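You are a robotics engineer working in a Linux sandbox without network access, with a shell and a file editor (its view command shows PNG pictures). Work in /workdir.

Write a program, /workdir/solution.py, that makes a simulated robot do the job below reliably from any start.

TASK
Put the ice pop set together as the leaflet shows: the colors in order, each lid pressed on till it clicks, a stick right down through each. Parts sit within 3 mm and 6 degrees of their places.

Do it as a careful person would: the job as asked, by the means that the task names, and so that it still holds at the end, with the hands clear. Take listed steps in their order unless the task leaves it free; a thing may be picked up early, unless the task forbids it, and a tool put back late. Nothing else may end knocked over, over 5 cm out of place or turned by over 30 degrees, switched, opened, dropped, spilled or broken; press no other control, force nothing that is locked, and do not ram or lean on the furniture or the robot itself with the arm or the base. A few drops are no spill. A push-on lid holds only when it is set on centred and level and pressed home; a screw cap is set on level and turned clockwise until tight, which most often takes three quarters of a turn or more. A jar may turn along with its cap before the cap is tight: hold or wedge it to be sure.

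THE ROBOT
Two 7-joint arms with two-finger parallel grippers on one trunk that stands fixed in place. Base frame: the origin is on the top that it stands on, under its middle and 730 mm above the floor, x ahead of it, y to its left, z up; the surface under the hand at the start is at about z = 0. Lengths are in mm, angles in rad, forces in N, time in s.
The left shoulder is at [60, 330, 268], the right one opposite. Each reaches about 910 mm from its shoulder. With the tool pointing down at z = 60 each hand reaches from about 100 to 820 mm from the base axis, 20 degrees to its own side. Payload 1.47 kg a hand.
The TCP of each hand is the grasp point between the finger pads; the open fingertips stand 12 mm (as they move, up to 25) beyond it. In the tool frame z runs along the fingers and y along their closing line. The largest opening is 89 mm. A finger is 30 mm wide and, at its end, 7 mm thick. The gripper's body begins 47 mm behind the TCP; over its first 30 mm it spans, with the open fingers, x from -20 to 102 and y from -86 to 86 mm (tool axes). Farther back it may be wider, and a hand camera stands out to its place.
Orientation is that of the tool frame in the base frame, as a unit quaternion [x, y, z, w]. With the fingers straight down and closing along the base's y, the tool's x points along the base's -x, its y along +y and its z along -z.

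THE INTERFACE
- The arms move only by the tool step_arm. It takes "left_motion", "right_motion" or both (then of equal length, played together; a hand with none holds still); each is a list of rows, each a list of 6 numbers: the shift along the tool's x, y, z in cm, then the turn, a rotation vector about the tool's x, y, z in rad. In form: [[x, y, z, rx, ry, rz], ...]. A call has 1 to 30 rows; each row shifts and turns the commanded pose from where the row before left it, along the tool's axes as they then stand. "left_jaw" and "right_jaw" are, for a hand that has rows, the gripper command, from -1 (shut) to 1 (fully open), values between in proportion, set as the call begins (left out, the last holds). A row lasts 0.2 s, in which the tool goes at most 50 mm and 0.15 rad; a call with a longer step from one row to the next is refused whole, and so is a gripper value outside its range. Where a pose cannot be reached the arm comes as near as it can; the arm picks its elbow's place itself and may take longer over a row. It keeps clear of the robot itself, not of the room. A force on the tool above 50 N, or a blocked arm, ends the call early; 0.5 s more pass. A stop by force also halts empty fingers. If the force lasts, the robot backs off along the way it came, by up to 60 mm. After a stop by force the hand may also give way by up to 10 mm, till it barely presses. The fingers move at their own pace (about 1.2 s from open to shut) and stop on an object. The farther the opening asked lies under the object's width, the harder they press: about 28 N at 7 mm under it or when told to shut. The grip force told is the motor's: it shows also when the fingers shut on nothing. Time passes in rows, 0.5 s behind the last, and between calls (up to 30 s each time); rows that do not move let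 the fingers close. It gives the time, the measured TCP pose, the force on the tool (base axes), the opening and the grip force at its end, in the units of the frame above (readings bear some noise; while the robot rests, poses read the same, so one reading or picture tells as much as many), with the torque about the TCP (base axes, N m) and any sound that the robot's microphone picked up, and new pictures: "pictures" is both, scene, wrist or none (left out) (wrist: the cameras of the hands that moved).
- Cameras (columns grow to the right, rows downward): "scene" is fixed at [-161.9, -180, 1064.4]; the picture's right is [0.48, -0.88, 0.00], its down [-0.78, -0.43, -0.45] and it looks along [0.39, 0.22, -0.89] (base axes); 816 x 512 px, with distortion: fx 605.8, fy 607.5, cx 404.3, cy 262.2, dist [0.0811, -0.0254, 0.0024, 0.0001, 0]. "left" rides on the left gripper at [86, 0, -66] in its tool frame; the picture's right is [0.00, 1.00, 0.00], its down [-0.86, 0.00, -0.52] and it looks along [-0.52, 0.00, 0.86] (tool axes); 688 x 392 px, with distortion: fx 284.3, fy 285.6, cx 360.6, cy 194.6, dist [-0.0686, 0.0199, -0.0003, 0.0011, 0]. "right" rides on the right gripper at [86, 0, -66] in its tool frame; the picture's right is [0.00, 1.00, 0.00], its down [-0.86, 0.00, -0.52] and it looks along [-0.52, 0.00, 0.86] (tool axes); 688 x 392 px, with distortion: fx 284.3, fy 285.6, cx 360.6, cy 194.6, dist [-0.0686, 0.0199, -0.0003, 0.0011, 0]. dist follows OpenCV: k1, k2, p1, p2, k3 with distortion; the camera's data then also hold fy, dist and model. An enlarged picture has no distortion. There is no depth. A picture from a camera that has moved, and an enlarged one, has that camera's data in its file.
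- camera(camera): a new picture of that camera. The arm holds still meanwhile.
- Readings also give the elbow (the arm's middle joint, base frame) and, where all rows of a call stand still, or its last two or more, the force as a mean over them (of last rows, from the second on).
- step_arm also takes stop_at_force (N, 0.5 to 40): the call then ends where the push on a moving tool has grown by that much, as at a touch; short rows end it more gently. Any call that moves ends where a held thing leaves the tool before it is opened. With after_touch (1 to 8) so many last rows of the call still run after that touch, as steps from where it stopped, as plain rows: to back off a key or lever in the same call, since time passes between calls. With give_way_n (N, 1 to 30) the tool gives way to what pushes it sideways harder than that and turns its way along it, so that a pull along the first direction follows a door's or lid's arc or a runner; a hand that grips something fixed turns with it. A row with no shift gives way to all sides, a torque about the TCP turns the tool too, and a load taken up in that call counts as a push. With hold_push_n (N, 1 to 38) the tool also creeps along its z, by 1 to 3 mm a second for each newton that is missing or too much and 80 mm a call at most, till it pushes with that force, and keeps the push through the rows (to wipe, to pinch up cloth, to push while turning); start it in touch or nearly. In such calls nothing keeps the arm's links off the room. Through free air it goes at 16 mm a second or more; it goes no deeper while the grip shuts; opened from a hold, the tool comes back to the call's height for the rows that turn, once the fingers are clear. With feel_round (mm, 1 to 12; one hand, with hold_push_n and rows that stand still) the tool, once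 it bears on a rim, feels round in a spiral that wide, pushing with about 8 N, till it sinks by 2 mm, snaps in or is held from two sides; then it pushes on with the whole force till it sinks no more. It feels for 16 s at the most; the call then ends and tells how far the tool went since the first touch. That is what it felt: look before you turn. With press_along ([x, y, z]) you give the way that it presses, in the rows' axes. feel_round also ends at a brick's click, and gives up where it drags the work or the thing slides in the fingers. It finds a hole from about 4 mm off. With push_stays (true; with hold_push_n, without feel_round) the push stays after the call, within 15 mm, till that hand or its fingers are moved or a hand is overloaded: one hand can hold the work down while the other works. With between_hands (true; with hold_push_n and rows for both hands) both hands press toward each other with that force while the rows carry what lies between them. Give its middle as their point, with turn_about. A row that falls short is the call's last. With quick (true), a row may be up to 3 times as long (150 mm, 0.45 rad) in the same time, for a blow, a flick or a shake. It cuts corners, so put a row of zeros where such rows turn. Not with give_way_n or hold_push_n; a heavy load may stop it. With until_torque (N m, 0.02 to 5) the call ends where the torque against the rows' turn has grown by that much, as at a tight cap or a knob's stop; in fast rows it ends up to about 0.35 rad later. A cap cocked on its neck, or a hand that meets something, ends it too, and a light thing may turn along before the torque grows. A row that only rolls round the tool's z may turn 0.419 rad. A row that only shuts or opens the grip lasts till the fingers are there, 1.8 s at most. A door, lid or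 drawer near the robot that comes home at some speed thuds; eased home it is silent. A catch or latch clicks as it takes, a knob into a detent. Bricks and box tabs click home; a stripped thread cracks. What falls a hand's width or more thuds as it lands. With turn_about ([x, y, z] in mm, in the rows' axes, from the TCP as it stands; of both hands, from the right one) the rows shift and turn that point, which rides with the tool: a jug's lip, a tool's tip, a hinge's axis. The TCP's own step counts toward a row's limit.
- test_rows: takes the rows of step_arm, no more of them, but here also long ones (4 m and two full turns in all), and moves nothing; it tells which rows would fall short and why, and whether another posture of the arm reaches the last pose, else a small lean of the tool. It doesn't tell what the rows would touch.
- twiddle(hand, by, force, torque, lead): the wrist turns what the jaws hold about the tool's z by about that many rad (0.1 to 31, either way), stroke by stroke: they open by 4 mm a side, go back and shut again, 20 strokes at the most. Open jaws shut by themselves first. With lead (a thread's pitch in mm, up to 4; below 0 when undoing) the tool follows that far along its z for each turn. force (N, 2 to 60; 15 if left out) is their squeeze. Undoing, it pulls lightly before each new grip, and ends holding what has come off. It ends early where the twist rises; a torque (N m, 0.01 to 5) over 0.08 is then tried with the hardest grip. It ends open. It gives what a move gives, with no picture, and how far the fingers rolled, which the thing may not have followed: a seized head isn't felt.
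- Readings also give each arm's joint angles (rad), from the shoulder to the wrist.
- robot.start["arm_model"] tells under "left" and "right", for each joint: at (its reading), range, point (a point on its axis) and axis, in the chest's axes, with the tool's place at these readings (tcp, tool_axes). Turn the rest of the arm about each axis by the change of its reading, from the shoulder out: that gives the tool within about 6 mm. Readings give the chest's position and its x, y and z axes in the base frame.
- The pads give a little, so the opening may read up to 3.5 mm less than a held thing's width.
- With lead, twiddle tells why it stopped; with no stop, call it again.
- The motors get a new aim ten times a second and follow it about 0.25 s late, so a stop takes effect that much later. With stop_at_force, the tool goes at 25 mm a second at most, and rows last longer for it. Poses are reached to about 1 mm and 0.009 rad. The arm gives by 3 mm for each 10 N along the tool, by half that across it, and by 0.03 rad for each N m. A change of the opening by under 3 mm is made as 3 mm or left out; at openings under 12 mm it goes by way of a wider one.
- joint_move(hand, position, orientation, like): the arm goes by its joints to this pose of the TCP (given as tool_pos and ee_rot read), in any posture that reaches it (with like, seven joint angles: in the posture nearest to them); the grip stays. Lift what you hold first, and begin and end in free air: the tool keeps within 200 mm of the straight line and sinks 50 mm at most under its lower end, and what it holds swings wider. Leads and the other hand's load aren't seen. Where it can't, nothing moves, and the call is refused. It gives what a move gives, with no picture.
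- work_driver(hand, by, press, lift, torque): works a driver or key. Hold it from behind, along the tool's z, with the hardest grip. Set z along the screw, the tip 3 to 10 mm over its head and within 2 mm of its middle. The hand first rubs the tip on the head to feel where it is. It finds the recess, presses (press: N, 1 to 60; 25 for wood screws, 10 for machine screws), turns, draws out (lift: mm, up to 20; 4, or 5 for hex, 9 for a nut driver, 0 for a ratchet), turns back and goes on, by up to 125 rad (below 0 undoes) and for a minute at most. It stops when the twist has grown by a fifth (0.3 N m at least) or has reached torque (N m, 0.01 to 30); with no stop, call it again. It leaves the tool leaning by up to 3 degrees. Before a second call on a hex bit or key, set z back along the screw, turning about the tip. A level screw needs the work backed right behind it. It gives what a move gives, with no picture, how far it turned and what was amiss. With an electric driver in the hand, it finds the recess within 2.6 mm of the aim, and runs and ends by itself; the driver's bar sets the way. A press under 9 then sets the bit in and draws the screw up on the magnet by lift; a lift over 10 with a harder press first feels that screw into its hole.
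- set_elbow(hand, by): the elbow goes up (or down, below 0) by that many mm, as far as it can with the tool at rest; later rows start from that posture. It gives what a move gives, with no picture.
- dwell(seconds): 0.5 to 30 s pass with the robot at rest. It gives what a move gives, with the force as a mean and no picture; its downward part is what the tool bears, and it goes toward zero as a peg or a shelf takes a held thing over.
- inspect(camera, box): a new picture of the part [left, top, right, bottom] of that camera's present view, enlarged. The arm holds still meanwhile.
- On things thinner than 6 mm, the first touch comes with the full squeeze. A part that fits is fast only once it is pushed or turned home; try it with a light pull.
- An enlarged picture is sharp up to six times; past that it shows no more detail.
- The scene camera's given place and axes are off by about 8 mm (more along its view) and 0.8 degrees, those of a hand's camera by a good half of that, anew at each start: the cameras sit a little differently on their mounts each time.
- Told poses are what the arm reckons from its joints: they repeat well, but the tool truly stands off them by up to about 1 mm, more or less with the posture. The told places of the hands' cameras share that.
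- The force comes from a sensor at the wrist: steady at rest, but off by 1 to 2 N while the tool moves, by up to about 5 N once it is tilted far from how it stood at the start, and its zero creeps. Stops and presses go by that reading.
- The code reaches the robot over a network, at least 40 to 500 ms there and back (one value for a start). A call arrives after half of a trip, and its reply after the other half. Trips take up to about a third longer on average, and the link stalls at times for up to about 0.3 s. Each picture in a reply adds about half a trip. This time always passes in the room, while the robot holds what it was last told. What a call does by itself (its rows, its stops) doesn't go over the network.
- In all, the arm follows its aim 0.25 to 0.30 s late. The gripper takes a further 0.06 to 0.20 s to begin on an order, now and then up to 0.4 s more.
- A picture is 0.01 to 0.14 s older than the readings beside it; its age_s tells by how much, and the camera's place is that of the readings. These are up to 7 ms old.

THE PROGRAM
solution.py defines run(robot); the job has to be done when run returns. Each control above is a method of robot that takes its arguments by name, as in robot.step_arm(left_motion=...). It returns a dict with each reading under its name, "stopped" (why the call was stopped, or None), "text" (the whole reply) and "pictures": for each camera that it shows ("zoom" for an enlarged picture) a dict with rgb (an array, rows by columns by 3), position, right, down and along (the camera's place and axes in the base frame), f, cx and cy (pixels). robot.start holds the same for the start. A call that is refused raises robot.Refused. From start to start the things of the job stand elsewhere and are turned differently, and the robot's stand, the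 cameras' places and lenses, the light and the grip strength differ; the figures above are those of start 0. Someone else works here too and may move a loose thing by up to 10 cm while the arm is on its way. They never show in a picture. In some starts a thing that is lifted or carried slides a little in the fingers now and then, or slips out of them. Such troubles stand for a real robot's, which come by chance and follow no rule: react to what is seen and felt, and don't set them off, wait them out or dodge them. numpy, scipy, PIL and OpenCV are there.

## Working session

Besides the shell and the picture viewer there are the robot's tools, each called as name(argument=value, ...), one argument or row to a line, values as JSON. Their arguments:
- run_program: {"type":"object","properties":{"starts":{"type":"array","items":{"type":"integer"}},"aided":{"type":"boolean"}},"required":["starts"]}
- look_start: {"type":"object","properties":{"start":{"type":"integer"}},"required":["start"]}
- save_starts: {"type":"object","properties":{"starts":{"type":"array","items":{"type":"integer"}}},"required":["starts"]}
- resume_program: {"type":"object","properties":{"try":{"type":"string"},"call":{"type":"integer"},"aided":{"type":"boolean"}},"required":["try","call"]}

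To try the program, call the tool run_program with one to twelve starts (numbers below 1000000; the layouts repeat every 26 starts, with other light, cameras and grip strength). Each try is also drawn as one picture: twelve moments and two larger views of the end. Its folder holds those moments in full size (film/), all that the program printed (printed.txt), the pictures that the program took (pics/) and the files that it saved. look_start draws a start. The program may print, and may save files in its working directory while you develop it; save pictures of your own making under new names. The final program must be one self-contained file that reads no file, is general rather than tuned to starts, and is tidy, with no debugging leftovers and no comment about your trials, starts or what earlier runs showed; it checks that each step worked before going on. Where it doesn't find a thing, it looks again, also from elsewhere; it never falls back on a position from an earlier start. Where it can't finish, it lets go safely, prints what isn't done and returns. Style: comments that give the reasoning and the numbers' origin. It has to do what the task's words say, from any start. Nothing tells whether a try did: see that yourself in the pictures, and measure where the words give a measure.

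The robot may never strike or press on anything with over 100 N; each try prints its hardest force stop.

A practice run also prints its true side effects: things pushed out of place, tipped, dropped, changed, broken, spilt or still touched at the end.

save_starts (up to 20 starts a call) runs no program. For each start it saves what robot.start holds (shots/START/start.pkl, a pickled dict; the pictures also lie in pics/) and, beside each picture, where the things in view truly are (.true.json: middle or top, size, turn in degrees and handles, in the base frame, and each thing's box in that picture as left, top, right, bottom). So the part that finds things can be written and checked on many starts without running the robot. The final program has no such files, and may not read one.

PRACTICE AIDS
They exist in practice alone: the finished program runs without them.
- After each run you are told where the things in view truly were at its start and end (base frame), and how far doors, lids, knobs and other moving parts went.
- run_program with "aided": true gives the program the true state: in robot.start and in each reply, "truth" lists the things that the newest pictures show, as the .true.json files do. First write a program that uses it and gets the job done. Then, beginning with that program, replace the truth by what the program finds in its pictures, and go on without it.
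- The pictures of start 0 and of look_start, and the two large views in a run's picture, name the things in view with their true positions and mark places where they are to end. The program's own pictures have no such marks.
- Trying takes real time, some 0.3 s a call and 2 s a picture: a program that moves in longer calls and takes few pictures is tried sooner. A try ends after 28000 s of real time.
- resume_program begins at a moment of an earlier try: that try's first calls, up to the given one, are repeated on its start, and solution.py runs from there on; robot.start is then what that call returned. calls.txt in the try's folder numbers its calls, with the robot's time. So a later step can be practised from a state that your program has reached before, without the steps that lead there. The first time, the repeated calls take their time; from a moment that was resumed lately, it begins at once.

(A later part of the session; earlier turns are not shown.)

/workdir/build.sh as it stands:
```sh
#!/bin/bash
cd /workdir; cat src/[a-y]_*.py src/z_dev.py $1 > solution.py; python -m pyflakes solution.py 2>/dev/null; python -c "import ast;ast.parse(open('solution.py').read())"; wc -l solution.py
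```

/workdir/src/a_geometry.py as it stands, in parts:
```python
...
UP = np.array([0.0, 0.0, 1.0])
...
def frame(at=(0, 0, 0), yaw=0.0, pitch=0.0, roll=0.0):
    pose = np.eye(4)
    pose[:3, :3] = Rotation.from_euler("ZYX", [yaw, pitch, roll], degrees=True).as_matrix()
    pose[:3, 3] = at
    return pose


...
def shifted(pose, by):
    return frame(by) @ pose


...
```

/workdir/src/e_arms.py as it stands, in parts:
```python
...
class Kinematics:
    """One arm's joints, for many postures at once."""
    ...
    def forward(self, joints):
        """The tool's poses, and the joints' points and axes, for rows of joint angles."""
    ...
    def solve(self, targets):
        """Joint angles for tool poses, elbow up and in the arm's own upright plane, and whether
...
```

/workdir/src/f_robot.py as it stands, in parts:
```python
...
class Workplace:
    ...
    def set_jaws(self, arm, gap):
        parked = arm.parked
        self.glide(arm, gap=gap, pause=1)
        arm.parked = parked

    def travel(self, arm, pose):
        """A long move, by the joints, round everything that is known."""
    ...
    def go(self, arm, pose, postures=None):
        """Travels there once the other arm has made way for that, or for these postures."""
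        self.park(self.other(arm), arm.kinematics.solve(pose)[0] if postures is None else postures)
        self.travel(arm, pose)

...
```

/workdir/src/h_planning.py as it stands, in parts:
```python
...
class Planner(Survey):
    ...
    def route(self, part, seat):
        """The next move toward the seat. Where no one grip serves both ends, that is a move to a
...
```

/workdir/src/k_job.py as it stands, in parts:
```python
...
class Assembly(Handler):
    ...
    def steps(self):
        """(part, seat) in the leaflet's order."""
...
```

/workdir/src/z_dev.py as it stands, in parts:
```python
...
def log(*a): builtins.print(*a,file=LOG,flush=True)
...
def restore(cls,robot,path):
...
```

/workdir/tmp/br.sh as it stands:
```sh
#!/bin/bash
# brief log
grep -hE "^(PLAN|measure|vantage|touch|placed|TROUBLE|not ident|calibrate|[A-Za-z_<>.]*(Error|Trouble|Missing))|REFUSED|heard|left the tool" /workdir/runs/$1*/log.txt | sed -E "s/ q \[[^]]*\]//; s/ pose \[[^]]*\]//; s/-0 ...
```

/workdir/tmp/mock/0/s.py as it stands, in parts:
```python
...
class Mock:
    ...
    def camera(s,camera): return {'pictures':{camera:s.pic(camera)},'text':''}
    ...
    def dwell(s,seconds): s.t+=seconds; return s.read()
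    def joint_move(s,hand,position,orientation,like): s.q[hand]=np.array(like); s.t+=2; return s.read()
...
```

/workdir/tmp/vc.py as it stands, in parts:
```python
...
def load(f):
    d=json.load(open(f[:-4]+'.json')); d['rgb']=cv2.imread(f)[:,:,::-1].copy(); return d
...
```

```bash
cd /workdir && W=150 tmp/br.sh 020 | grep -v "^vantage" | sed -E 's/change/d/' | awk '/^PLAN/{print substr($0,1,60);next} /^measure/{printf "%s ", $(NF-7)=="share"?$(NF-6):$0; next}1' | sed -E 's/measure [a-z ]+ share ([0-9.]+) d \[[^]]*\]/\1/g' | cut -c1-220; grep test_rows runs/020*/log.txt | sort | uniq -c | cut -c1-200
```

```text
PLAN yellow mold left tilt -30 width 37 cost 25.87  [70.5 19
0.93 0.90 0.94 0.84 1.00 touch yellow mold off [0.2 -0.31 0.38]
0.99 placed yellow mold off seat [0.3 0.3 0 60.1 0 0] in tray [-0.4 2.4 20 59.8 0 0]
PLAN green mold left tilt -30 width 37 cost 20.79  [228.1 30
0.04 0.03 0.03 TROUBLE the green mold is not where it was
PLAN green mold right tilt 37 width 43 cost 19.24 relay [309
0.85 0.77 0.69 0.71 0.47 0.46 TROUBLE the green mold does not lie in the hand as it should
PLAN green mold left tilt 0 width 37 cost 6.27  [380 210 91.
0.81 0.77 1.00 0.72 0.92 touch green mold off [0.52 -0.46 0.3]
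0.96 placed green mold off seat [1.2 0.3 0 15 0 0] in tray [50.7 1 20 14.9 0 0]
PLAN purple mold right tilt 0 width 37 cost 6.38  [77.9 74.6
0.86 0.81 0.88 0.99 0.90 touch purple mold off [-0.49 0.11 0.11]
0.94 placed purple mold off seat [-0.9 -0.2 0 89.9 0 0] in tray [99.5 2.5 20 89.9 0 0]
PLAN red lid left tilt 0 width 16 cost 9.07  [262.6 -291.8 3
1.00 1.00 0.98 0.97 0.87 touch red lid off [0.78 -0.93 7.35]
TROUBLE in place the red lid does not go into its place
0.99 0.86 touch red lid off [-0.33 05 2.33]
   #392 t=557.5 step_ l [251.9 124.4 128.7] F [-0.6 -1.4 19.6] gap 15.9   ['heard: snap']
0.99 placed red lid off seat [-0.5 -0.1 0 30.3 0 0] in tray [-101.3 4 91 75.2 0 0]
PLAN orange lid right tilt -30 width 16 cost 22.21 relay [15
0.96 0.91 0.78 0.78 0.80 0.80 touch orange lid off [0.94 -0.19 0.36]
0.92 placed orange lid off seat [2.1 -0.8 0 0.4 0 0] in tray [326.1 0.5 0 84.4 0 0]
PLAN orange lid left tilt 0 width 16 cost 1.45  [292.1 -300.
0.98 0.99 0.99 0.93 0.91 touch orange lid off [0.72 -0.17 2.21]
   #465 t=649.7 step_ l [256.8 74.1 128.8] F [-1.5 -0.4 18.4] gap 15.2   ['heard: snap']
0.98 placed orange lid off seat [-1.3 0.4 0 75.6 0 0] in tray [-52.4 3.6 91 75.4 0 0]
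PLAN yellow lid right tilt -30 width 16 cost 25.76 relay [74
0.95 0.90 0.79 0.79 0.85 touch yellow lid off [-0.89 0.42 0.72]
0.94 placed yellow lid off seat [-0.7 2.3 0 -30 0 0] in tray [98.3 -129.1 0 54 0 0]
PLAN yellow lid left tilt 0 width 16 cost 0.51  [139.3 -87.7
0.97 0.97 1.00 0.94 0.96 touch yellow lid off [0.05 -0.52 1.55]
   #536 t=738.1 step_ l [261 25.3 128.4] F [-0.7 -1.1 16.7] gap 15.6   ['heard: snap']
0.99 placed yellow lid off seat [0.8 0.1 0 -14.8 0 0] in tray [-0.9 3.6 91 45.1 0 0]
PLAN green lid left tilt 0 width 16 cost 0.88  [249.9 -190.6
0.96 0.95 0.94 0.88 0.66 0.49 touch green lid off [-0.3 -0.49 1.75]
   #576 t=784.4 step_ l [264.8 -24.9 128.6] F [0.3 -1.1 17.7] gap 14.8   ['heard: snap']
0.98 placed green lid off seat [-0.8 -0.9 0 74.9 0 0] in tray [49.1 0.5 91 89.7 0 0]
PLAN purple lid right tilt 0 width 16 cost 1.52  [380.1 -460
0.87 0.82 0.76 0.81 0.98 0.90 touch purple lid off [0.71 0.76 7.23]
TROUBLE in place the purple lid does not go into its place
0.98 0.90 touch purple lid off [0.07 0.39 1.76]
   #632 t=848.6 step_ r [270.3 -74 128.2] F [0.7 -1.5 16.5] gap 14.8   ['heard: snap']
0.92 placed purple lid off seat [2.1 0 0 104.8 0 0] in tray [98.9 4.1 91 -165.3 0 0]
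PLAN stick right tilt 0 width 6 cost 0.85  [427.4 -351.4 139
0.99 0.99 1.00 0.96 0.89 touch stick off [0.43 -1 0.85]
0.99 placed stick off seat [0.5 -1.1 0 120.2 -0.1 0.1] in tray [-99.1 5.9 23 -164.6 -0.1 0.1]
PLAN stick right tilt 0 width 6 cost 0.84  [419.4 -316.3 139
1.00 1.00 1.00 0.89 0.90 touch stick off [0.44 -0.18 0.92]
0.93 placed stick off seat [0 -0.5 0 119.9 -0.1 0.1] in tray [-50.9 4.9 23 -164.6 -0.1 0.1]
PLAN stick right tilt 0 width 6 cost 0.79  [411.3 -281.2 139
0.99 1.00 1.00 0.93 0.98 touch stick off [0.36 0.02 0.91]
1.00 placed stick off seat [0.5 0 0 150.2 0 0] in tray [0.6 5.2 23 -164.8 0 0]
PLAN stick right tilt 0 width 6 cost 0.76  [403.2 -246.1 139
0.97 0.93 1.00 0.95 1.00 touch stick off [0.59 1.1 0.92]
1.00 placed stick off seat [0.6 0.3 0 105.2 -0.2 0.1] in tray [49.5 2.9 23 -165 -0.2 0.1]
PLAN stick right tilt 0 width 6 cost 0.61  [395.2 -211.1 139
0.92 0.98 0.99 0.88 1.00 touch stick off [0.78 0.65 1.08]
0.99 placed stick off seat [-0.5 -0.2 0 29.8 -0.3 -0.1] in tray [98.7 4.9 23 -135.4 -0.3 -0.1]
     34 test_rows every row is in reach
```

View /workdir/runs/020_start0/film.png

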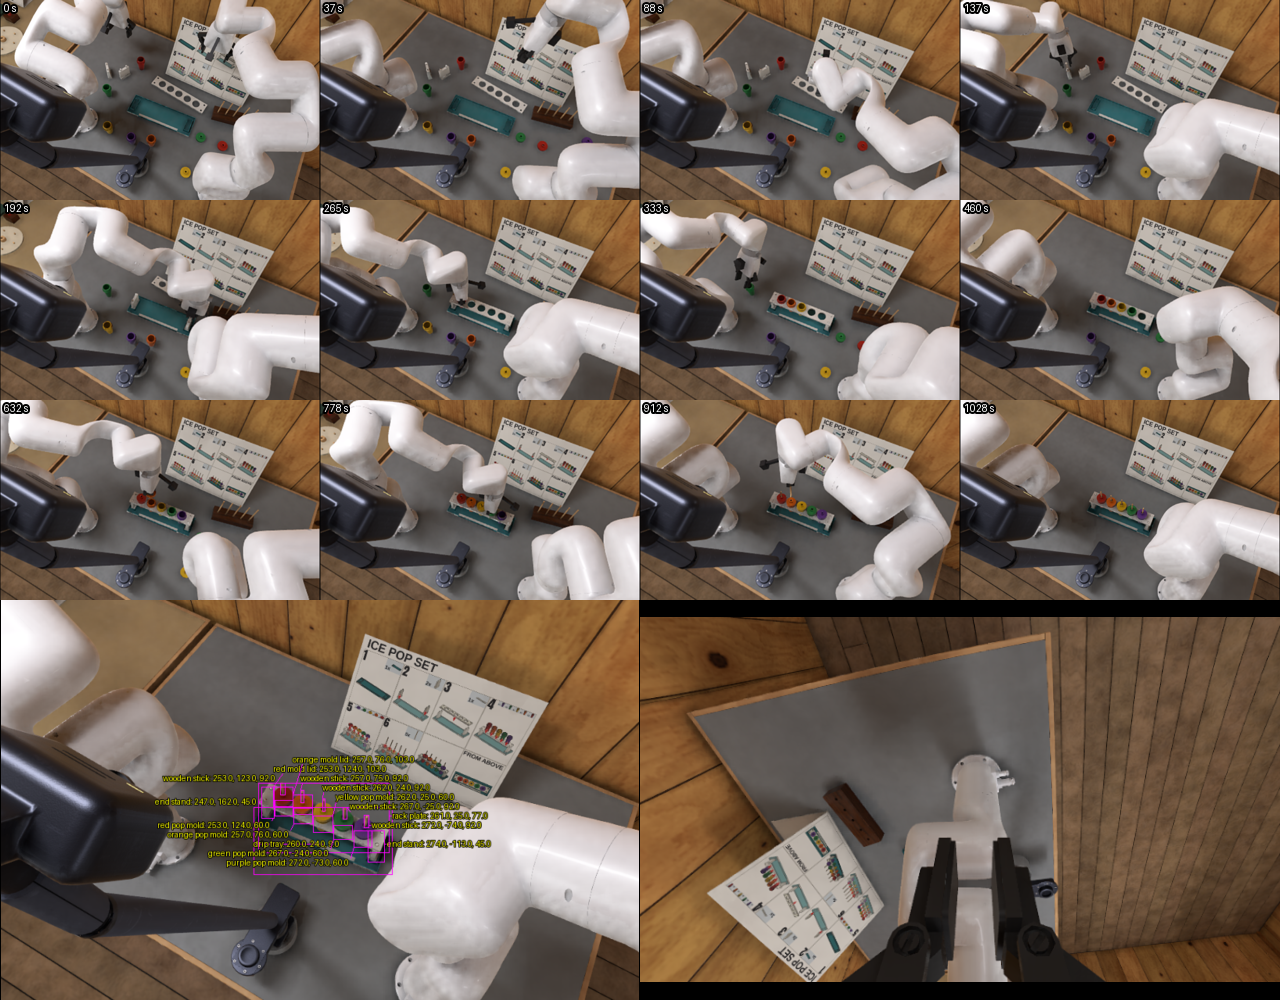

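```bash
cd /workdir && awk '/^PLAN yellow mold/{f=1} /^PLAN green mold right/{print; exit} f' runs/020*/log.txt | grep -v "fit picture\|inspect\|test_rows" | sed -E "s/ gap [0-9.]+//; s/\{.*\}//" | cut -c1-150 | head -48; ls runs/020*/ | tr '\n' ' '
```

```text
PLAN yellow mold left tilt -30 width 37 cost 25.87  [70.5, 193.4, 95.9, -60.0, 30.0, -180.0] [259.2, 23.9, 115.9, -84.1, 30.0, -180.0]
   #195 t=298.8 step_ l [255.2, 76.7, 158.8] F [-0.2, -0.6, -0.4] q [0.91, -0.42, -0.0, 2.66, 0.02, 0.91, -0.57]   
vantage yellow mold [0.0, 0.0, 0.0] 0.85 34.01
   #196 t=299.8 joint r [22.3, -546.6, 539.9] F [-0.5, 0.2, 0.0] q [-1.73, -0.56, -0.01, 1.59, -0.0, 2.1, 0.01]   
   #197 t=301.1 joint l [254.6, 76.8, 218.9] F [0.2, -0.6, -0.2] q [0.9, -0.51, 0.0, 2.54, 0.02, 1.11, -0.56]   
   #198 t=302.7 joint l [70.1, 193.5, 143.9] F [-0.3, -0.7, 0.0] q [1.26, -0.65, 0.03, 2.85, 0.13, 1.46, 0.18]   
measure yellow mold share 0.93 pose [71.0, 194.0, 0.3, 0.0, -0.0, 0.0] change [1.0, -0.1, 0.3, 0.0, -0.0, 0.0]
   #201 t=304.8 joint l [71.5, 193.6, 144.0] F [-0.3, -0.9, 0.0] q [1.25, -0.65, 0.03, 2.84, 0.13, 1.46, 0.18]   
   #203 t=306.3 step_ l [71.7, 193.4, 115.3] F [-0.1, -0.8, 0.2] q [1.25, -0.58, 0.04, 2.89, 0.14, 1.34, 0.16]   
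measure yellow mold share 0.90 pose [70.8, 194.2, 0.6, 0.0, -0.0, 0.0] change [-0.3, 0.2, 0.6, 0.0, -0.0, 0.0]
   #205 t=307.9 step_ l [71.6, 192.8, 96.1] F [-0.4, -0.8, -0.1] q [1.25, -0.52, 0.04, 2.92, 0.15, 1.25, 0.15]   
   #206 t=309.5 step_ l [71.5, 192.8, 96.2] F [-0.2, -0.8, 0.7] q [1.25, -0.51, 0.04, 2.92, 0.14, 1.25, 0.16]   
   #207 t=311.9 step_ l [71.3, 193.9, 196.2] F [-0.3, -0.5, -0.6] q [1.23, -0.73, 0.04, 2.74, 0.13, 1.65, 0.19]   
measure yellow mold share 0.94 pose [70.5, 195.3, 101.0, -0.3, -0.4, 0.5] change [-0.3, 0.8, -1.0, -0.0, -0.4, 0.7]
vantage rack plate [35.0, -70.0, 0.0] 0.64 32.75
   #209 t=314.5 joint r [4.7, -644.0, 560.7] F [-0.4, 0.1, 0.0] q [-1.69, -0.22, -0.04, 1.25, -0.01, 2.11, 0.01]   
   #210 t=316.4 joint l [193.3, -18.8, 212.8] F [-0.6, -0.8, 0.0] q [1.22, 0.12, 0.05, 1.92, -0.1, 1.61, -0.17]   
measure rack plate share 0.84 pose [259.5, 24.5, 72.7, -84.2, 0.0, 0.0] change [0.2, 0.4, 0.7, -0.2, 0.0, 0.0]
   #213 t=318.7 joint l [260.6, 23.8, 212.1] F [-0.8, -0.9, 0.2] q [1.12, 0.07, -0.01, 2.0, -0.17, 1.57, -0.32]   
   #215 t=320.0 step_ l [260.5, 23.1, 195.4] F [-0.5, -0.5, -0.1] q [1.11, 0.09, -0.01, 2.02, -0.17, 1.53, -0.3]   
measure yellow mold share 1.00 pose [259.8, 24.1, 100.3, -24.2, 0.0, 0.4] change [0.6, -0.1, -0.4, -0.0, -0.2, 0.3]
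   #217 t=321.4 step_ l [260.1, 23.7, 182.3] F [-0.5, -0.6, -0.1] q [1.11, 0.1, -0.01, 2.05, -0.17, 1.48, -0.3]   
   #218 t=325.2 step_ l [260.5, 24.0, 115.5] F [-0.7, -0.8, 1.0] q [1.09, 0.2, 0.0, 2.13, -0.18, 1.31, -0.28]  stopped in row 16 (left hand): the forc
   #219 t=326.3 step_ l [260.6, 23.9, 115.5] F [-0.6, -1.1, 0.6] q [1.09, 0.2, 0.0, 2.13, -0.18, 1.31, -0.28]  stopped in row 2 (left hand): the force
touch yellow mold off [0.2, -0.31, 0.38]
   #220 t=327.7 step_ l [260.6, 23.9, 115.5] F [-0.5, -1.1, 0.2] q [1.09, 0.2, 0.0, 2.13, -0.18, 1.31, -0.28]   
   #221 t=329.5 step_ l [260.5, 24.1, 163.5] F [-0.6, -0.8, -0.2] q [1.09, 0.13, 0.01, 2.07, -0.17, 1.44, -0.3]   
measure yellow mold share 0.99 pose [259.8, 24.2, 20.2, -24.2, 0.0, 0.0] change [0.1, 0.2, 0.2, 0.0, 0.0, 0.0]
placed yellow mold off seat [0.3, 0.3, 0.0, 60.1, 0.0, -0.0] in tray [-0.4, 2.4, 20.0, 59.8, 0.0, 0.0]
CHECKPOINT 222 yellow mold t 329.5 cpu 2
PLAN green mold left tilt -30 width 37 cost 20.79  [228.1, 308.4, 95.9, -15.0, 30.0, -180.0] [264.6, -26.1, 115.9, -84.2, 30.0, -180.0]
   #223 t=330.9 step_ l [260.5, 24.1, 163.4] F [-0.6, -0.8, -0.1] q [1.09, 0.13, 0.01, 2.07, -0.17, 1.44, -0.3]   
vantage green mold [0.0, 0.0, 0.0] 0.85 34.01
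   #224 t=332.8 joint l [227.6, 308.3, 144.4] F [0.2, -0.7, 0.0] q [0.18, -0.48, 0.0, 2.74, -0.04, 1.41, -0.06]   
measure green mold share 0.04 pose [233.5, 303.3, -0.1, -0.0, 0.0, 0.0] change [6.2, -5.4, -0.1, 0.0, -0.0, -0.0]
vantage green mold [35.0, 0.0, 50.0] 0.76 40.00
   #227 t=335.2 joint l [262.1, 299.3, 194.4] F [-0.2, -0.7, -0.4] q [0.18, -0.42, 0.01, 2.54, -0.03, 1.55, -0.06]   
measure green mold share 0.03 pose [221.5, 308.3, 0.0, -0.0, 0.0, 0.0] change [-5.8, -0.3, 0.0, -0.0, 0.0, -0.0]
vantage green mold [0.0, -70.0, 0.0] 0.75 34.01
   #230 t=337.5 joint l [210.0, 240.6, 144.4] F [0.1, -0.3, -0.1] q [0.41, -0.47, 0.02, 2.72, 0.09, 1.4, 0.13]   
measure green mold share 0.03 pose [218.3, 299.6, 0.0, -0.0, 0.0, 0.0] change [-9.0, -9.0, 0.0, 0.0, 0.0, 0.0]
TROUBLE the green mold is not where it was
   #233 t=339.8 step_ l [210.0, 240.6, 144.4] F [0.2, -0.6, 0.0] q [0.41, -0.47, 0.02, 2.73, 0.09, 1.4, 0.13]   
   #234 t=341.0 step_ l [210.0, 240.6, 144.4] F [0.1, -0.4, -0.1] q [0.41, -0.47, 0.02, 2.73, 0.09, 1.4, 0.13]   
   #235 t=343.0 joint l [202.8, 153.8, 246.1] F [-0.7, -0.6, -0.1] q [1.05, -0.55, 0.05, 2.47, -0.18, 1.59, 1.04]   
   #236 t=344.8 joint l [127.5, 78.6, 375.9] F [-0.6, -0.3, -0.1] q [1.69, -0.63, 0.06, 2.23, -0.46, 1.76, 1.96]   
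   #237 t=346.4 step_ l [127.1, 78.3, 375.4] F [-0.5, -0.4, -0.5] q [1.69, -0.63, 0.07, 2.23, -0.46, 1.76, 1.96]   
   #239 camera left 
calls.txt cases cp_222.pkl cp_246.pkl cp_276.pkl cp_310.pkl cp_344.pkl cp_401.pkl cp_430.pkl cp_473.pkl cp_503.pkl cp_544.pkl cp_585.pkl cp_639.pkl cp_668.pkl cp_695.pkl cp_721.pkl cp_748.pkl cp_774.pkl film film.png fits log.txt pics printed.txt solution.py 
```

```bash
cd /workdir && grep -n "identify\|green" runs/020*/log.txt | head -24 | cut -c1-200; ls runs/020*/pics | head -30 | tr '\n' ' '; cat tmp/sheet.py
```

```text
47:PLAN green mold left tilt -30 width 37 cost 20.79  [228.1, 308.4, 95.9, -15.0, 30.0, -180.0] [264.6, -26.1, 115.9, -84.2, 30.0, -180.0]
49:vantage green mold [0.0, 0.0, 0.0] 0.85 34.01
52:measure green mold share 0.04 pose [233.5, 303.3, -0.1, -0.0, 0.0, 0.0] change [6.2, -5.4, -0.1, 0.0, -0.0, -0.0]
54:vantage green mold [35.0, 0.0, 50.0] 0.76 40.00
57:measure green mold share 0.03 pose [221.5, 308.3, 0.0, -0.0, 0.0, 0.0] change [-5.8, -0.3, 0.0, -0.0, 0.0, -0.0]
59:vantage green mold [0.0, -70.0, 0.0] 0.75 34.01
62:measure green mold share 0.03 pose [218.3, 299.6, 0.0, -0.0, 0.0, 0.0] change [-9.0, -9.0, 0.0, 0.0, 0.0, 0.0]
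64:TROUBLE the green mold is not where it was
76:identify green mold 0.82 0.65 [250.4, 294.9, 13.1, -29.3, 82.4, 0.0]
77:CHECKPOINT 246 green mold t 357.3 cpu 4
78:PLAN green mold right tilt 37 width 43 cost 19.24 relay [309.4, 261.8, 35.4, 150.7, -37.0, 180.0] [376.6, 197.3, 70.0, -105.0, 45.4, -180.0]
80:vantage green mold [0.0, 0.0, 0.0] 0.85 28.45
87:measure green mold share 0.85 pose [251.3, 295.2, 13.1, -29.1, 82.4, 0.0] change [0.6, 0.9, -0.0, 0.2, 0.0, 0.0]
93:measure green mold share 0.77 pose [251.4, 294.7, 13.1, -29.1, 82.4, 0.0] change [0.3, -0.4, 0.0, 0.0, -0.0, 0.0]
99:measure green mold share 0.69 pose [251.0, 295.1, 111.9, -31.1, 82.0, -2.3] change [0.2, 0.2, 0.6, -0.0, -0.4, 0.4]
101:measure green mold share 0.71 pose [251.0, 295.1, 112.0, -31.7, 83.0, -2.9] change [-0.5, 0.2, 1.3, 0.0, 0.6, 0.5]
109:measure green mold share 0.47 pose [380.4, 211.4, 18.5, 74.3, -0.7, 0.1] change [-1.4, 0.3, -0.0, 0.0, -0.9, -0.1]
111:measure green mold share 0.46 pose [380.5, 211.6, 18.5, 74.3, -0.3, 0.1] change [-1.9, 0.3, 0.4, 0.0, -0.5, -0.0]
113:TROUBLE the green mold does not lie in the hand as it should
122:CHECKPOINT 276 green mold t 407.6 cpu 6
123:PLAN green mold left tilt 0 width 37 cost 6.27  [380.0, 210.0, 91.7, -15.0, 0.0, 180.0] [264.5, -25.2, 111.7, -84.2, 0.0, -180.0]
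125:vantage green mold [0.0, 0.0, 0.0] 0.85 32.93
133:measure green mold share 0.81 pose [380.2, 208.6, 0.2, 0.0, 0.0, 0.0] change [0.2, -1.4, 0.2, 0.0, 0.0, 0.0]
139:measure green mold share 0.77 pose [380.2, 208.7, 0.1, 0.0, -0.0, 0.0] change [-0.0, 0.1, 0.1, -0.0, -0.0, 0.0]
225_zoom.json 225_zoom.png 226_left.json 226_left.png 227_right.json 227_right.png 233_zoom.json 233_zoom.png 237_zoom.json 237_zoom.png 241_zoom.json 241_zoom.png 246_zoom.json 246_zoom.png 250_zoom.json 250_zoom.png 256_zoom.json 256_zoom.png 261_zoom.json 261_zoom.png 264_zoom.json 264_zoom.png 267_zoom.json 267_zoom.png 274_left.json 274_left.png 277_left.json 277_left.png 282_left.json 282_left.png import cv2,sys,glob,numpy as np,os
out=sys.argv[1]; cols=int(sys.argv[2]); fs=sys.argv[3:]
ims=[]
for f in fs:
    im=cv2.imread(f)
    if "fits" not in f and "scene" not in f and "film" not in f and not os.environ.get('NOFLIP'): im=im[::-1,::-1]
    sc=min(688/im.shape[1],392/im.shape[0])
    im=cv2.resize(im,None,fx=sc,fy=sc,interpolation=cv2.INTER_AREA) if abs(sc-1)>.01 else im
    c=np.zeros((392,688,3),np.uint8); c[:im.shape[0],:im.shape[1]]=im[:392,:688]
    cv2.putText(c,os.path.basename(f),(5,18),0,.55,(0,255,255),1); ims.append(c)
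while len(ims)%cols: ims.append(ims[0]*0)
cv2.imwrite(out,np.vstack([np.hstack(ims[i:i+cols]) for i in range(0,len(ims),cols)]))
```

```bash
cd /workdir && python - <<'EOF'
import cv2,numpy as np
R='/workdir/runs/020_start0/'
ims=[cv2.imread(R+'pics/226_left.png')[::-1,::-1],cv2.imread(R+'fits/007.jpg'),cv2.imread(R+'fits/012.jpg'),cv2.imread(R+'fits/014.jpg')]
ims=[cv2.resize(i,(600,342)) for i in ims]
cv2.imwrite('/workdir/tmp/a.png',np.vstack([np.hstack(ims[:2]),np.hstack(ims[2:])]))
EOF
```

```text
(no output)
```

View /workdir/tmp/a.png

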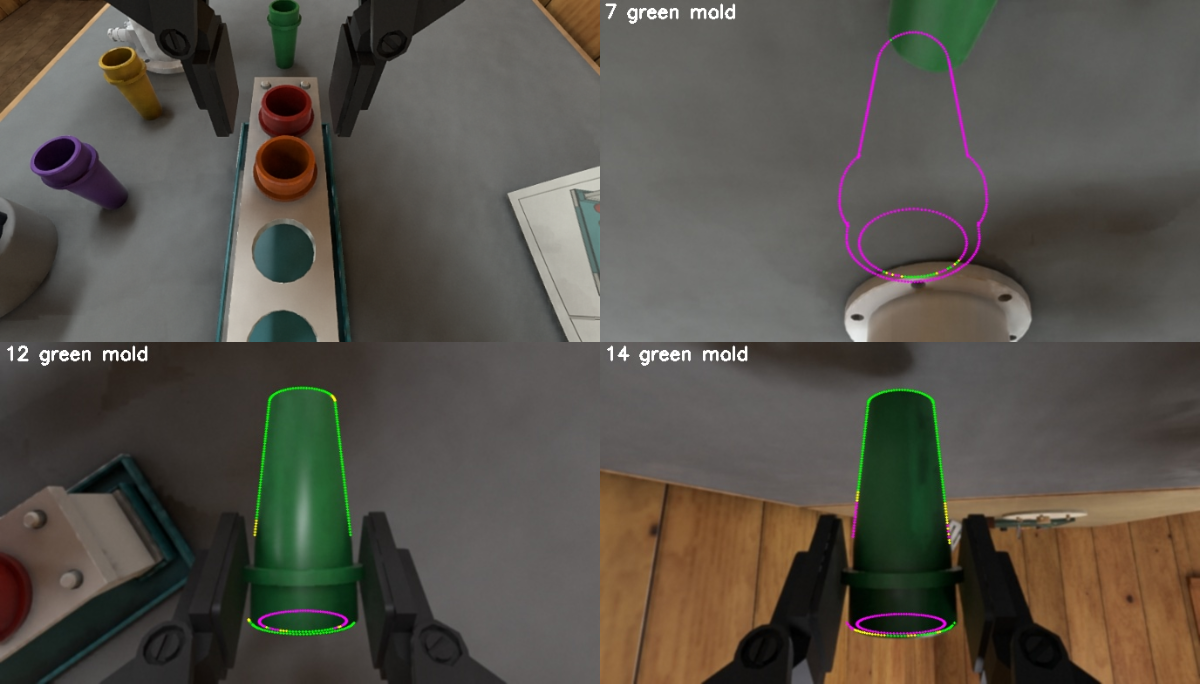

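```bash
cd /workdir && cat > tmp/main_x.py <<'EOF'
def run(robot):
    w=restore(Assembly,robot,'/workdir/runs/020_start0/cp_222.pkl')
    def show():
        r=robot.camera(camera='scene')
        log([(t['centre'],t['tilt']) for t in r['truth'] if t['name']=='green pop mold'] if isinstance(r['truth'],list) else [(t['centre'],t['tilt']) for t in r['truth']['things'] if t['name']=='green pop mold'])
    show()
    part=w.molds[3]; seat=[s for p,s in w.steps() if p is part][0]
    plan=w.route(part,seat); arm=plan.arm
    w.set_jaws(arm,53); show()
    tj=w.turn_joints
    def t2(*a):
        r=tj(*a); show(); return r
    w.turn_joints=t2
    w.go(arm,shifted(plan.pick,48.5*UP))
    robot.dwell(seconds=1); show()
EOF
./build.sh tmp/main_x.py
```

```text
2022 solution.py
```

resume_program(
  try="020_start0",
  call=225,
  aided=true,
)

```text
start 0: the program ran to its end; ended at 340 s after 11 calls; force stops 0; side effects: none; picture: runs/021_start0/film.png
truly, at the start (base frame, mm): drip tray middle [260.0, 24.0, 9.0], turned -84.0 degrees; end stand middle [331.0, 374.0, 41.0], turned 134.0 degrees; end stand middle [364.0, 298.0, 41.0], turned 67.0 degrees; rack plate middle [405.0, 1.0, 5.0], turned -95.0 degrees; red pop mold middle [450.0, 248.0, 40.0], turned 85.0 degrees; wooden stick middle [396.0, -209.0, 73.0], turned -77.0 degrees; orange pop mold middle [113.0, -6.0, 40.0], turned -36.0 degrees; wooden stick middle [404.0, -245.0, 73.0], turned -77.0 degrees; yellow pop mold middle [72.0, 193.0, 40.0], turned 96.0 degrees; wooden stick middle [412.0, -280.0, 73.0], turned -77.0 degrees; green pop mold middle [230.0, 307.0, 40.0], turned 94.0 degrees; wooden stick middle [420.0, -315.0, 73.0], turned -77.0 degrees; purple pop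 mold middle [79.0, 75.0, 40.0], turned -40.0 degrees; wooden stick middle [428.0, -350.0, 73.0], turned -77.0 degrees; red mold lid middle [262.0, -292.0, 12.0], turned -73.0 degrees; yellow mold lid middle [75.0, -197.0, 12.0], turned -99.0 degrees
truly, at the end (base frame, mm): drip tray middle [260.0, 24.0, 9.0], turned -84.0 degrees; end stand middle [247.0, 161.0, 45.0], turned 96.0 degrees; end stand middle [274.0, -113.0, 45.0], turned 96.0 degrees; rack plate middle [261.0, 24.0, 77.0], turned -84.0 degrees; red pop mold middle [251.0, 125.0, 60.0], turned 46.0 degrees; wooden stick middle [396.0, -209.0, 73.0], turned -77.0 degrees; orange pop mold middle [256.0, 75.0, 60.0], turned -120.0 degrees; wooden stick middle [404.0, -245.0, 73.0], turned -77.0 degrees; yellow pop mold middle [261.0, 24.0, 60.0], turned 79.0 degrees; wooden stick middle [412.0, -280.0, 73.0], turned -77.0 degrees; green pop mold middle [285.0, 275.0, 18.0], turned 65.0 degrees; wooden stick middle [420.0, -315.0, 73.0], turned -77.0 degrees; purple pop mold middle [79.0, 75.0, 40.0], turned -40.0 degrees; wooden stick middle [428.0, -350.0, 73.0], turned -77.0 degrees; red mold lid middle [262.0, -292.0, 12.0], turned -73.0 degrees; orange mold lid middle [159.0, -413.0, 12.0], turned 32.0 degrees
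```

```bash
cd /workdir && sed -n 191,232p runs/020*/calls.txt | cut -c1-40 | tr '\n' ';'; cat runs/021*/log.txt | cut -c1-200
```

```text
191 297.1 s step_arm;192 297.1 s inspect;193 297.2 s camera;194 297.3 s camera;195 298.8 s step_arm;196 299.8 s joint_move;197 301.1 s joint_move;198 302.7 s joint_move;199 303.8 s dwell;200 303.8 s inspect;201 304.8 s joint_move;202 304.9 s test_rows;203 306.3 s step_arm;204 306.4 s inspect;205 307.9 s step_arm;206 309.5 s step_arm;207 311.9 s step_arm;208 312.0 s inspect;209 314.5 s joint_move;210 316.4 s joint_move;211 317.5 s dwell;212 317.5 s inspect;213 318.7 s joint_move;214 318.8 s test_rows;215 320.0 s step_arm;216 320.0 s inspect;217 321.4 s step_arm;218 325.2 s step_arm;219 326.3 s step_arm;220 327.7 s step_arm;221 329.5 s step_arm;222 329.5 s inspect;223 330.9 s step_arm;224 332.8 s joint_move;225 333.9 s dwell;226 333.9 s inspect;227 335.2 s joint_move;228 336.2 s dwell;229 336.3 s inspect;230 337.5 s joint_move;231 338.6 s dwell;232 338.6 s inspect;   #223 camera left 
   #224 camera right 
[([285.0, 275.0, 18.0], 82)]
   #225 t=335.4 step_ l [228.2, 308.3, 144.4] F [0.1, -0.9, 0.1] gap 53.2 q [0.18, -0.48, 0.0, 2.73, -0.04, 1.41, -0.06] {'left_jaw': 0.1936936936936937}  
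[([285.0, 275.0, 18.0], 82)]
   #226 t=337.7 joint r [21.4, -546.9, 540.0] F [-0.4, -0.1, 0.1] gap 66.4 q [-1.72, -0.56, -0.01, 1.59, -0.0, 2.11, 0.01]   
[([285.0, 275.0, 18.0], 82)]
   #227 t=338.6 joint l [228.1, 308.3, 144.4] F [0.0, -0.7, 0.1] gap 53.2 q [0.18, -0.48, 0.0, 2.73, -0.04, 1.41, -0.06]   
[([285.0, 275.0, 18.0], 82)]
[([285.0, 275.0, 18.0], 82)]
```

resume_program(
  try="020_start0",
  call=222,
  aided=true,
)

```text
start 0: the program ran to its end; ended at 337 s after 11 calls; force stops 0; side effects: none; picture: runs/022_start0/film.png
truly, at the start (base frame, mm): drip tray middle [260.0, 24.0, 9.0], turned -84.0 degrees; end stand middle [331.0, 374.0, 41.0], turned 134.0 degrees; end stand middle [364.0, 298.0, 41.0], turned 67.0 degrees; rack plate middle [405.0, 1.0, 5.0], turned -95.0 degrees; red pop mold middle [450.0, 248.0, 40.0], turned 85.0 degrees; wooden stick middle [396.0, -209.0, 73.0], turned -77.0 degrees; orange pop mold middle [113.0, -6.0, 40.0], turned -36.0 degrees; wooden stick middle [404.0, -245.0, 73.0], turned -77.0 degrees; yellow pop mold middle [72.0, 193.0, 40.0], turned 96.0 degrees; wooden stick middle [412.0, -280.0, 73.0], turned -77.0 degrees; green pop mold middle [230.0, 307.0, 40.0], turned 94.0 degrees; wooden stick middle [420.0, -315.0, 73.0], turned -77.0 degrees; purple pop mold middle [79.0, 75.0, 40.0], turned -40.0 degrees; wooden stick middle [428.0, -350.0, 73.0], turned -77.0 degrees; red mold lid middle [262.0, -292.0, 12.0], turned -73.0 degrees; yellow mold lid middle [75.0, -197.0, 12.0], turned -99.0 degrees
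truly, at the end (base frame, mm): drip tray middle [260.0, 24.0, 9.0], turned -84.0 degrees; end stand middle [247.0, 161.0, 45.0], turned 96.0 degrees; end stand middle [274.0, -113.0, 45.0], turned 96.0 degrees; rack plate middle [261.0, 24.0, 77.0], turned -84.0 degrees; red pop mold middle [252.0, 124.0, 60.0], turned 46.0 degrees; wooden stick middle [396.0, -209.0, 73.0], turned -77.0 degrees; orange pop mold middle [256.0, 75.0, 60.0], turned -120.0 degrees; wooden stick middle [404.0, -245.0, 73.0], turned -77.0 degrees; yellow pop mold middle [261.0, 24.0, 60.0], turned 73.0 degrees; wooden stick middle [412.0, -280.0, 73.0], turned -77.0 degrees; green pop mold middle [230.0, 307.0, 40.0], turned 94.0 degrees; wooden stick middle [420.0, -315.0, 73.0], turned -77.0 degrees; purple pop mold middle [79.0, 75.0, 40.0], turned -40.0 degrees; wooden stick middle [428.0, -350.0, 73.0], turned -77.0 degrees; red mold lid middle [262.0, -292.0, 12.0], turned -73.0 degrees; orange mold lid middle [159.0, -413.0, 12.0], turned 32.0 degrees
```

```bash
cd /workdir && cat runs/022*/log.txt | cut -c1-200
```

```text
   #223 camera left 
   #224 camera right 
[([230.0, 307.0, 40.0], 0)]
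   #225 t=331.2 step_ l [260.7, 24.2, 163.4] F [-0.5, -1.0, -0.4] gap 52.8 q [1.09, 0.13, 0.01, 2.07, -0.17, 1.44, -0.3] {'left_jaw': 0.1936936936936937}  
[([230.0, 307.0, 40.0], 0)]
   #226 t=332.9 joint r [21.9, -546.2, 540.0] F [-0.2, 0.3, 0.2] gap 66.4 q [-1.72, -0.56, -0.01, 1.59, -0.01, 2.11, 0.01]   
[([230.0, 307.0, 40.0], 0)]
   #227 t=335.0 joint l [227.6, 308.6, 144.4] F [0.0, -0.8, -0.2] gap 52.8 q [0.18, -0.48, 0.0, 2.73, -0.04, 1.41, -0.07]   
[([230.0, 307.0, 40.0], 0)]
[([230.0, 307.0, 40.0], 0)]
```

```bash
cd /workdir && cat > tmp/main_x.py <<'EOF'
def run(robot):
    w=restore(Assembly,robot,'/workdir/runs/020_start0/cp_222.pkl')
    def show():
        r=robot.camera(camera='scene'); T=r['truth'] if isinstance(r['truth'],list) else r['truth']['things']
        log([(t['centre'],t['tilt']) for t in T if t['name']=='green pop mold'])
    show()
    part=w.molds[3]; seat=[s for p,s in w.steps() if p is part][0]
    plan=w.route(part,seat); arm=plan.arm
    w.set_jaws(arm,53)
    a=arm.pose; b=shifted(plan.pick,48.5*UP)
    (q,),_=arm.kinematics.solve(b)
    P=arm.kinematics.forward(np.linspace(arm.joints,q,8))[0]; log(np.round(P[:,:3,3]).tolist())
    for k in range(3):
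        w.travel(arm,b); log(w.readings['text'][:0]); robot.dwell(seconds=1); show()
        w.travel(arm,a); show()
EOF
./build.sh tmp/main_x.py
```

```text
2022 solution.py
```

resume_program(
  try="020_start0",
  call=222,
  aided=true,
)

```text
start 0: the program ran to its end; ended at 349 s after 19 calls; force stops 0; side effects: none; picture: runs/023_start0/film.png
truly, at the start (base frame, mm): drip tray middle [260.0, 24.0, 9.0], turned -84.0 degrees; end stand middle [331.0, 374.0, 41.0], turned 134.0 degrees; end stand middle [364.0, 298.0, 41.0], turned 67.0 degrees; rack plate middle [405.0, 1.0, 5.0], turned -95.0 degrees; red pop mold middle [450.0, 248.0, 40.0], turned 85.0 degrees; wooden stick middle [396.0, -209.0, 73.0], turned -77.0 degrees; orange pop mold middle [113.0, -6.0, 40.0], turned -36.0 degrees; wooden stick middle [404.0, -245.0, 73.0], turned -77.0 degrees; yellow pop mold middle [72.0, 193.0, 40.0], turned 96.0 degrees; wooden stick middle [412.0, -280.0, 73.0], turned -77.0 degrees; green pop mold middle [230.0, 307.0, 40.0], turned 94.0 degrees; wooden stick middle [420.0, -315.0, 73.0], turned -77.0 degrees; purple pop mold middle [79.0, 75.0, 40.0], turned -40.0 degrees; wooden stick middle [428.0, -350.0, 73.0], turned -77.0 degrees; red mold lid middle [262.0, -292.0, 12.0], turned -73.0 degrees; yellow mold lid middle [75.0, -197.0, 12.0], turned -99.0 degrees
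truly, at the end (base frame, mm): drip tray middle [260.0, 24.0, 9.0], turned -84.0 degrees; end stand middle [247.0, 161.0, 45.0], turned 96.0 degrees; end stand middle [274.0, -113.0, 45.0], turned 96.0 degrees; rack plate middle [261.0, 24.0, 77.0], turned -84.0 degrees; red pop mold middle [252.0, 124.0, 60.0], turned 46.0 degrees; wooden stick middle [396.0, -209.0, 73.0], turned -77.0 degrees; orange pop mold middle [256.0, 75.0, 60.0], turned -120.0 degrees; wooden stick middle [404.0, -245.0, 73.0], turned -77.0 degrees; yellow pop mold middle [261.0, 24.0, 60.0], turned 73.0 degrees; wooden stick middle [412.0, -280.0, 73.0], turned -77.0 degrees; green pop mold middle [230.0, 307.0, 40.0], turned 94.0 degrees; wooden stick middle [420.0, -315.0, 73.0], turned -77.0 degrees; purple pop mold middle [79.0, 75.0, 40.0], turned -40.0 degrees; wooden stick middle [428.0, -350.0, 73.0], turned -77.0 degrees; red mold lid middle [262.0, -292.0, 12.0], turned -73.0 degrees; orange mold lid middle [159.0, -413.0, 12.0], turned 32.0 degrees
```

```bash
cd /workdir && cat runs/023*/log.txt | cut -c1-260
```

```text
   #223 camera left 
   #224 camera right 
[([230.0, 307.0, 40.0], 0)]
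   #225 t=331.4 step_ l [260.7, 24.0, 163.5] F [-0.8, -0.7, -0.4] gap 52.8 q [1.09, 0.13, 0.01, 2.07, -0.17, 1.44, -0.3] {'left_jaw': 0.1936936936936937}  
[[261.0, 24.0, 163.0], [280.0, 73.0, 167.0], [290.0, 122.0, 168.0], [291.0, 168.0, 168.0], [284.0, 212.0, 165.0], [270.0, 250.0, 160.0], [251.0, 282.0, 153.0], [228.0, 308.0, 144.0]]
   #226 t=333.4 joint l [227.9, 308.6, 144.2] F [0.1, -0.7, 0.0] gap 52.8 q [0.18, -0.48, 0.01, 2.74, -0.04, 1.41, -0.06]   

[([230.0, 307.0, 40.0], 0)]
   #227 t=336.9 joint l [260.4, 22.8, 163.4] F [-0.6, -0.9, 0.2] gap 52.8 q [1.07, 0.13, 0.03, 2.06, -0.17, 1.44, -0.3]   
[([230.0, 307.0, 40.0], 0)]
   #228 t=338.9 joint l [227.5, 308.4, 144.5] F [0.1, -0.7, 0.1] gap 52.8 q [0.18, -0.48, 0.0, 2.73, -0.04, 1.41, -0.06]   

[([230.0, 307.0, 40.0], 0)]
   #229 t=343.2 joint l [261.1, 24.6, 163.4] F [-0.5, -1.0, 0.0] gap 52.8 q [0.96, 0.13, 0.14, 2.07, -0.18, 1.44, -0.29]   
[([230.0, 307.0, 40.0], 0)]
   #230 t=345.9 joint l [228.1, 308.2, 144.7] F [-0.1, -0.7, 0.0] gap 52.8 q [0.18, -0.48, 0.0, 2.73, -0.04, 1.41, -0.07]   

[([230.0, 307.0, 40.0], 0)]
   #231 t=349.4 joint l [260.1, 23.1, 162.9] F [-0.7, -0.5, -0.4] gap 52.8 q [1.08, 0.13, 0.03, 2.06, -0.17, 1.44, -0.3]   
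[([230.0, 307.0, 40.0], 0)]
```

```bash
cd /workdir && cat > tmp/main_x.py <<'EOF'
def run(robot):
    def show():
        r=robot.camera(camera='scene'); T=r['truth'] if isinstance(r['truth'],list) else r['truth']['things']
        log([(t['name'][:3],t['centre'],t['yaw'],t['tilt']) for t in T if 'pop mold' in t['name']])
    S=pickle.load(open('/workdir/runs/020_start0/cp_222.pkl','rb'))
    kin=Kinematics(S['start'],'left')
    b=frame((228.1,308.4,144.4),-15,30,-180); (q,),_=kin.solve(b)
    log(robot.start['time_s'])
    r=robot.joint_move(hand='left',position=b[:3,3].tolist(),like=q.tolist(),orientation=Rotation.from_matrix(b[:3,:3]).as_quat().tolist())
    log(r['text'][:200].replace('\n',' | ')); show(); robot.dwell(seconds=1); show()
EOF
./build.sh tmp/main_x.py
```

```text
2017 solution.py
```

resume_program(
  try="020_start0",
  call=223,
  aided=true,
)

```text
start 0: the program ran to its end; ended at 335 s after 4 calls; force stops 0; side effects: none; picture: runs/024_start0/film.png
truly, at the start (base frame, mm): drip tray middle [260.0, 24.0, 9.0], turned -84.0 degrees; end stand middle [331.0, 374.0, 41.0], turned 134.0 degrees; end stand middle [364.0, 298.0, 41.0], turned 67.0 degrees; rack plate middle [405.0, 1.0, 5.0], turned -95.0 degrees; red pop mold middle [450.0, 248.0, 40.0], turned 85.0 degrees; wooden stick middle [396.0, -209.0, 73.0], turned -77.0 degrees; orange pop mold middle [113.0, -6.0, 40.0], turned -36.0 degrees; wooden stick middle [404.0, -245.0, 73.0], turned -77.0 degrees; yellow pop mold middle [72.0, 193.0, 40.0], turned 96.0 degrees; wooden stick middle [412.0, -280.0, 73.0], turned -77.0 degrees; green pop mold middle [230.0, 307.0, 40.0], turned 94.0 degrees; wooden stick middle [420.0, -315.0, 73.0],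 turned -77.0 degrees; purple pop mold middle [79.0, 75.0, 40.0], turned -40.0 degrees; wooden stick middle [428.0, -350.0, 73.0], turned -77.0 degrees; red mold lid middle [262.0, -292.0, 12.0], turned -73.0 degrees; yellow mold lid middle [75.0, -197.0, 12.0], turned -99.0 degrees
truly, at the end (base frame, mm): drip tray middle [260.0, 24.0, 9.0], turned -84.0 degrees; end stand middle [247.0, 161.0, 45.0], turned 96.0 degrees; end stand middle [274.0, -113.0, 45.0], turned 96.0 degrees; rack plate middle [261.0, 24.0, 77.0], turned -84.0 degrees; red pop mold middle [252.0, 124.0, 60.0], turned 46.0 degrees; wooden stick middle [396.0, -209.0, 73.0], turned -77.0 degrees; orange pop mold middle [256.0, 75.0, 60.0], turned -120.0 degrees; wooden stick middle [404.0, -245.0, 73.0], turned -77.0 degrees; yellow pop mold middle [261.0, 24.0, 60.0], turned 73.0 degrees; wooden stick middle [412.0, -280.0, 73.0], turned -77.0 degrees; green pop mold middle [285.0, 275.0, 18.0], turned 65.0 degrees; wooden stick middle [420.0, -315.0, 73.0], turned -77.0 degrees; purple pop mold middle [79.0, 75.0, 40.0], turned -40.0 degrees; wooden stick middle [428.0, -350.0, 73.0], turned -77.0 degrees; red mold lid middle [262.0, -292.0, 12.0], turned -73.0 degrees; orange mold lid middle [159.0, -413.0, 12.0], turned 32.0 degrees
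```

```bash
cd /workdir && cat $(ls -d runs/* | tail -1)/log.txt | cut -c1-400
```

```text
330.9
time_s: 332.9 | left_tool_pos: [227.7, 308.7, 144.2] | left_ee_rot: [0.958, -0.123, -0.256, -0.035] | left_contact_force: [0.1, -0.7, 0.0] | left_ft_torque: [0.1, 0.01, -0.04] | left_finger_gap: 52.8 | left_grasp
[('red', [252.0, 124.0, 60.0], 46.0, 0), ('ora', [256.0, 75.0, 60.0], -120.0, 0), ('yel', [261.0, 24.0, 60.0], 73.0, 0), ('gre', [254.0, 293.0, 40.0], 94.0, 1), ('pur', [79.0, 75.0, 40.0], -40.0, 0)]
[('red', [252.0, 124.0, 60.0], 46.0, 0), ('ora', [256.0, 75.0, 60.0], -120.0, 0), ('yel', [261.0, 24.0, 60.0], 73.0, 0), ('gre', [285.0, 275.0, 18.0], 65.0, 82), ('pur', [79.0, 75.0, 40.0], -40.0, 0)]
```

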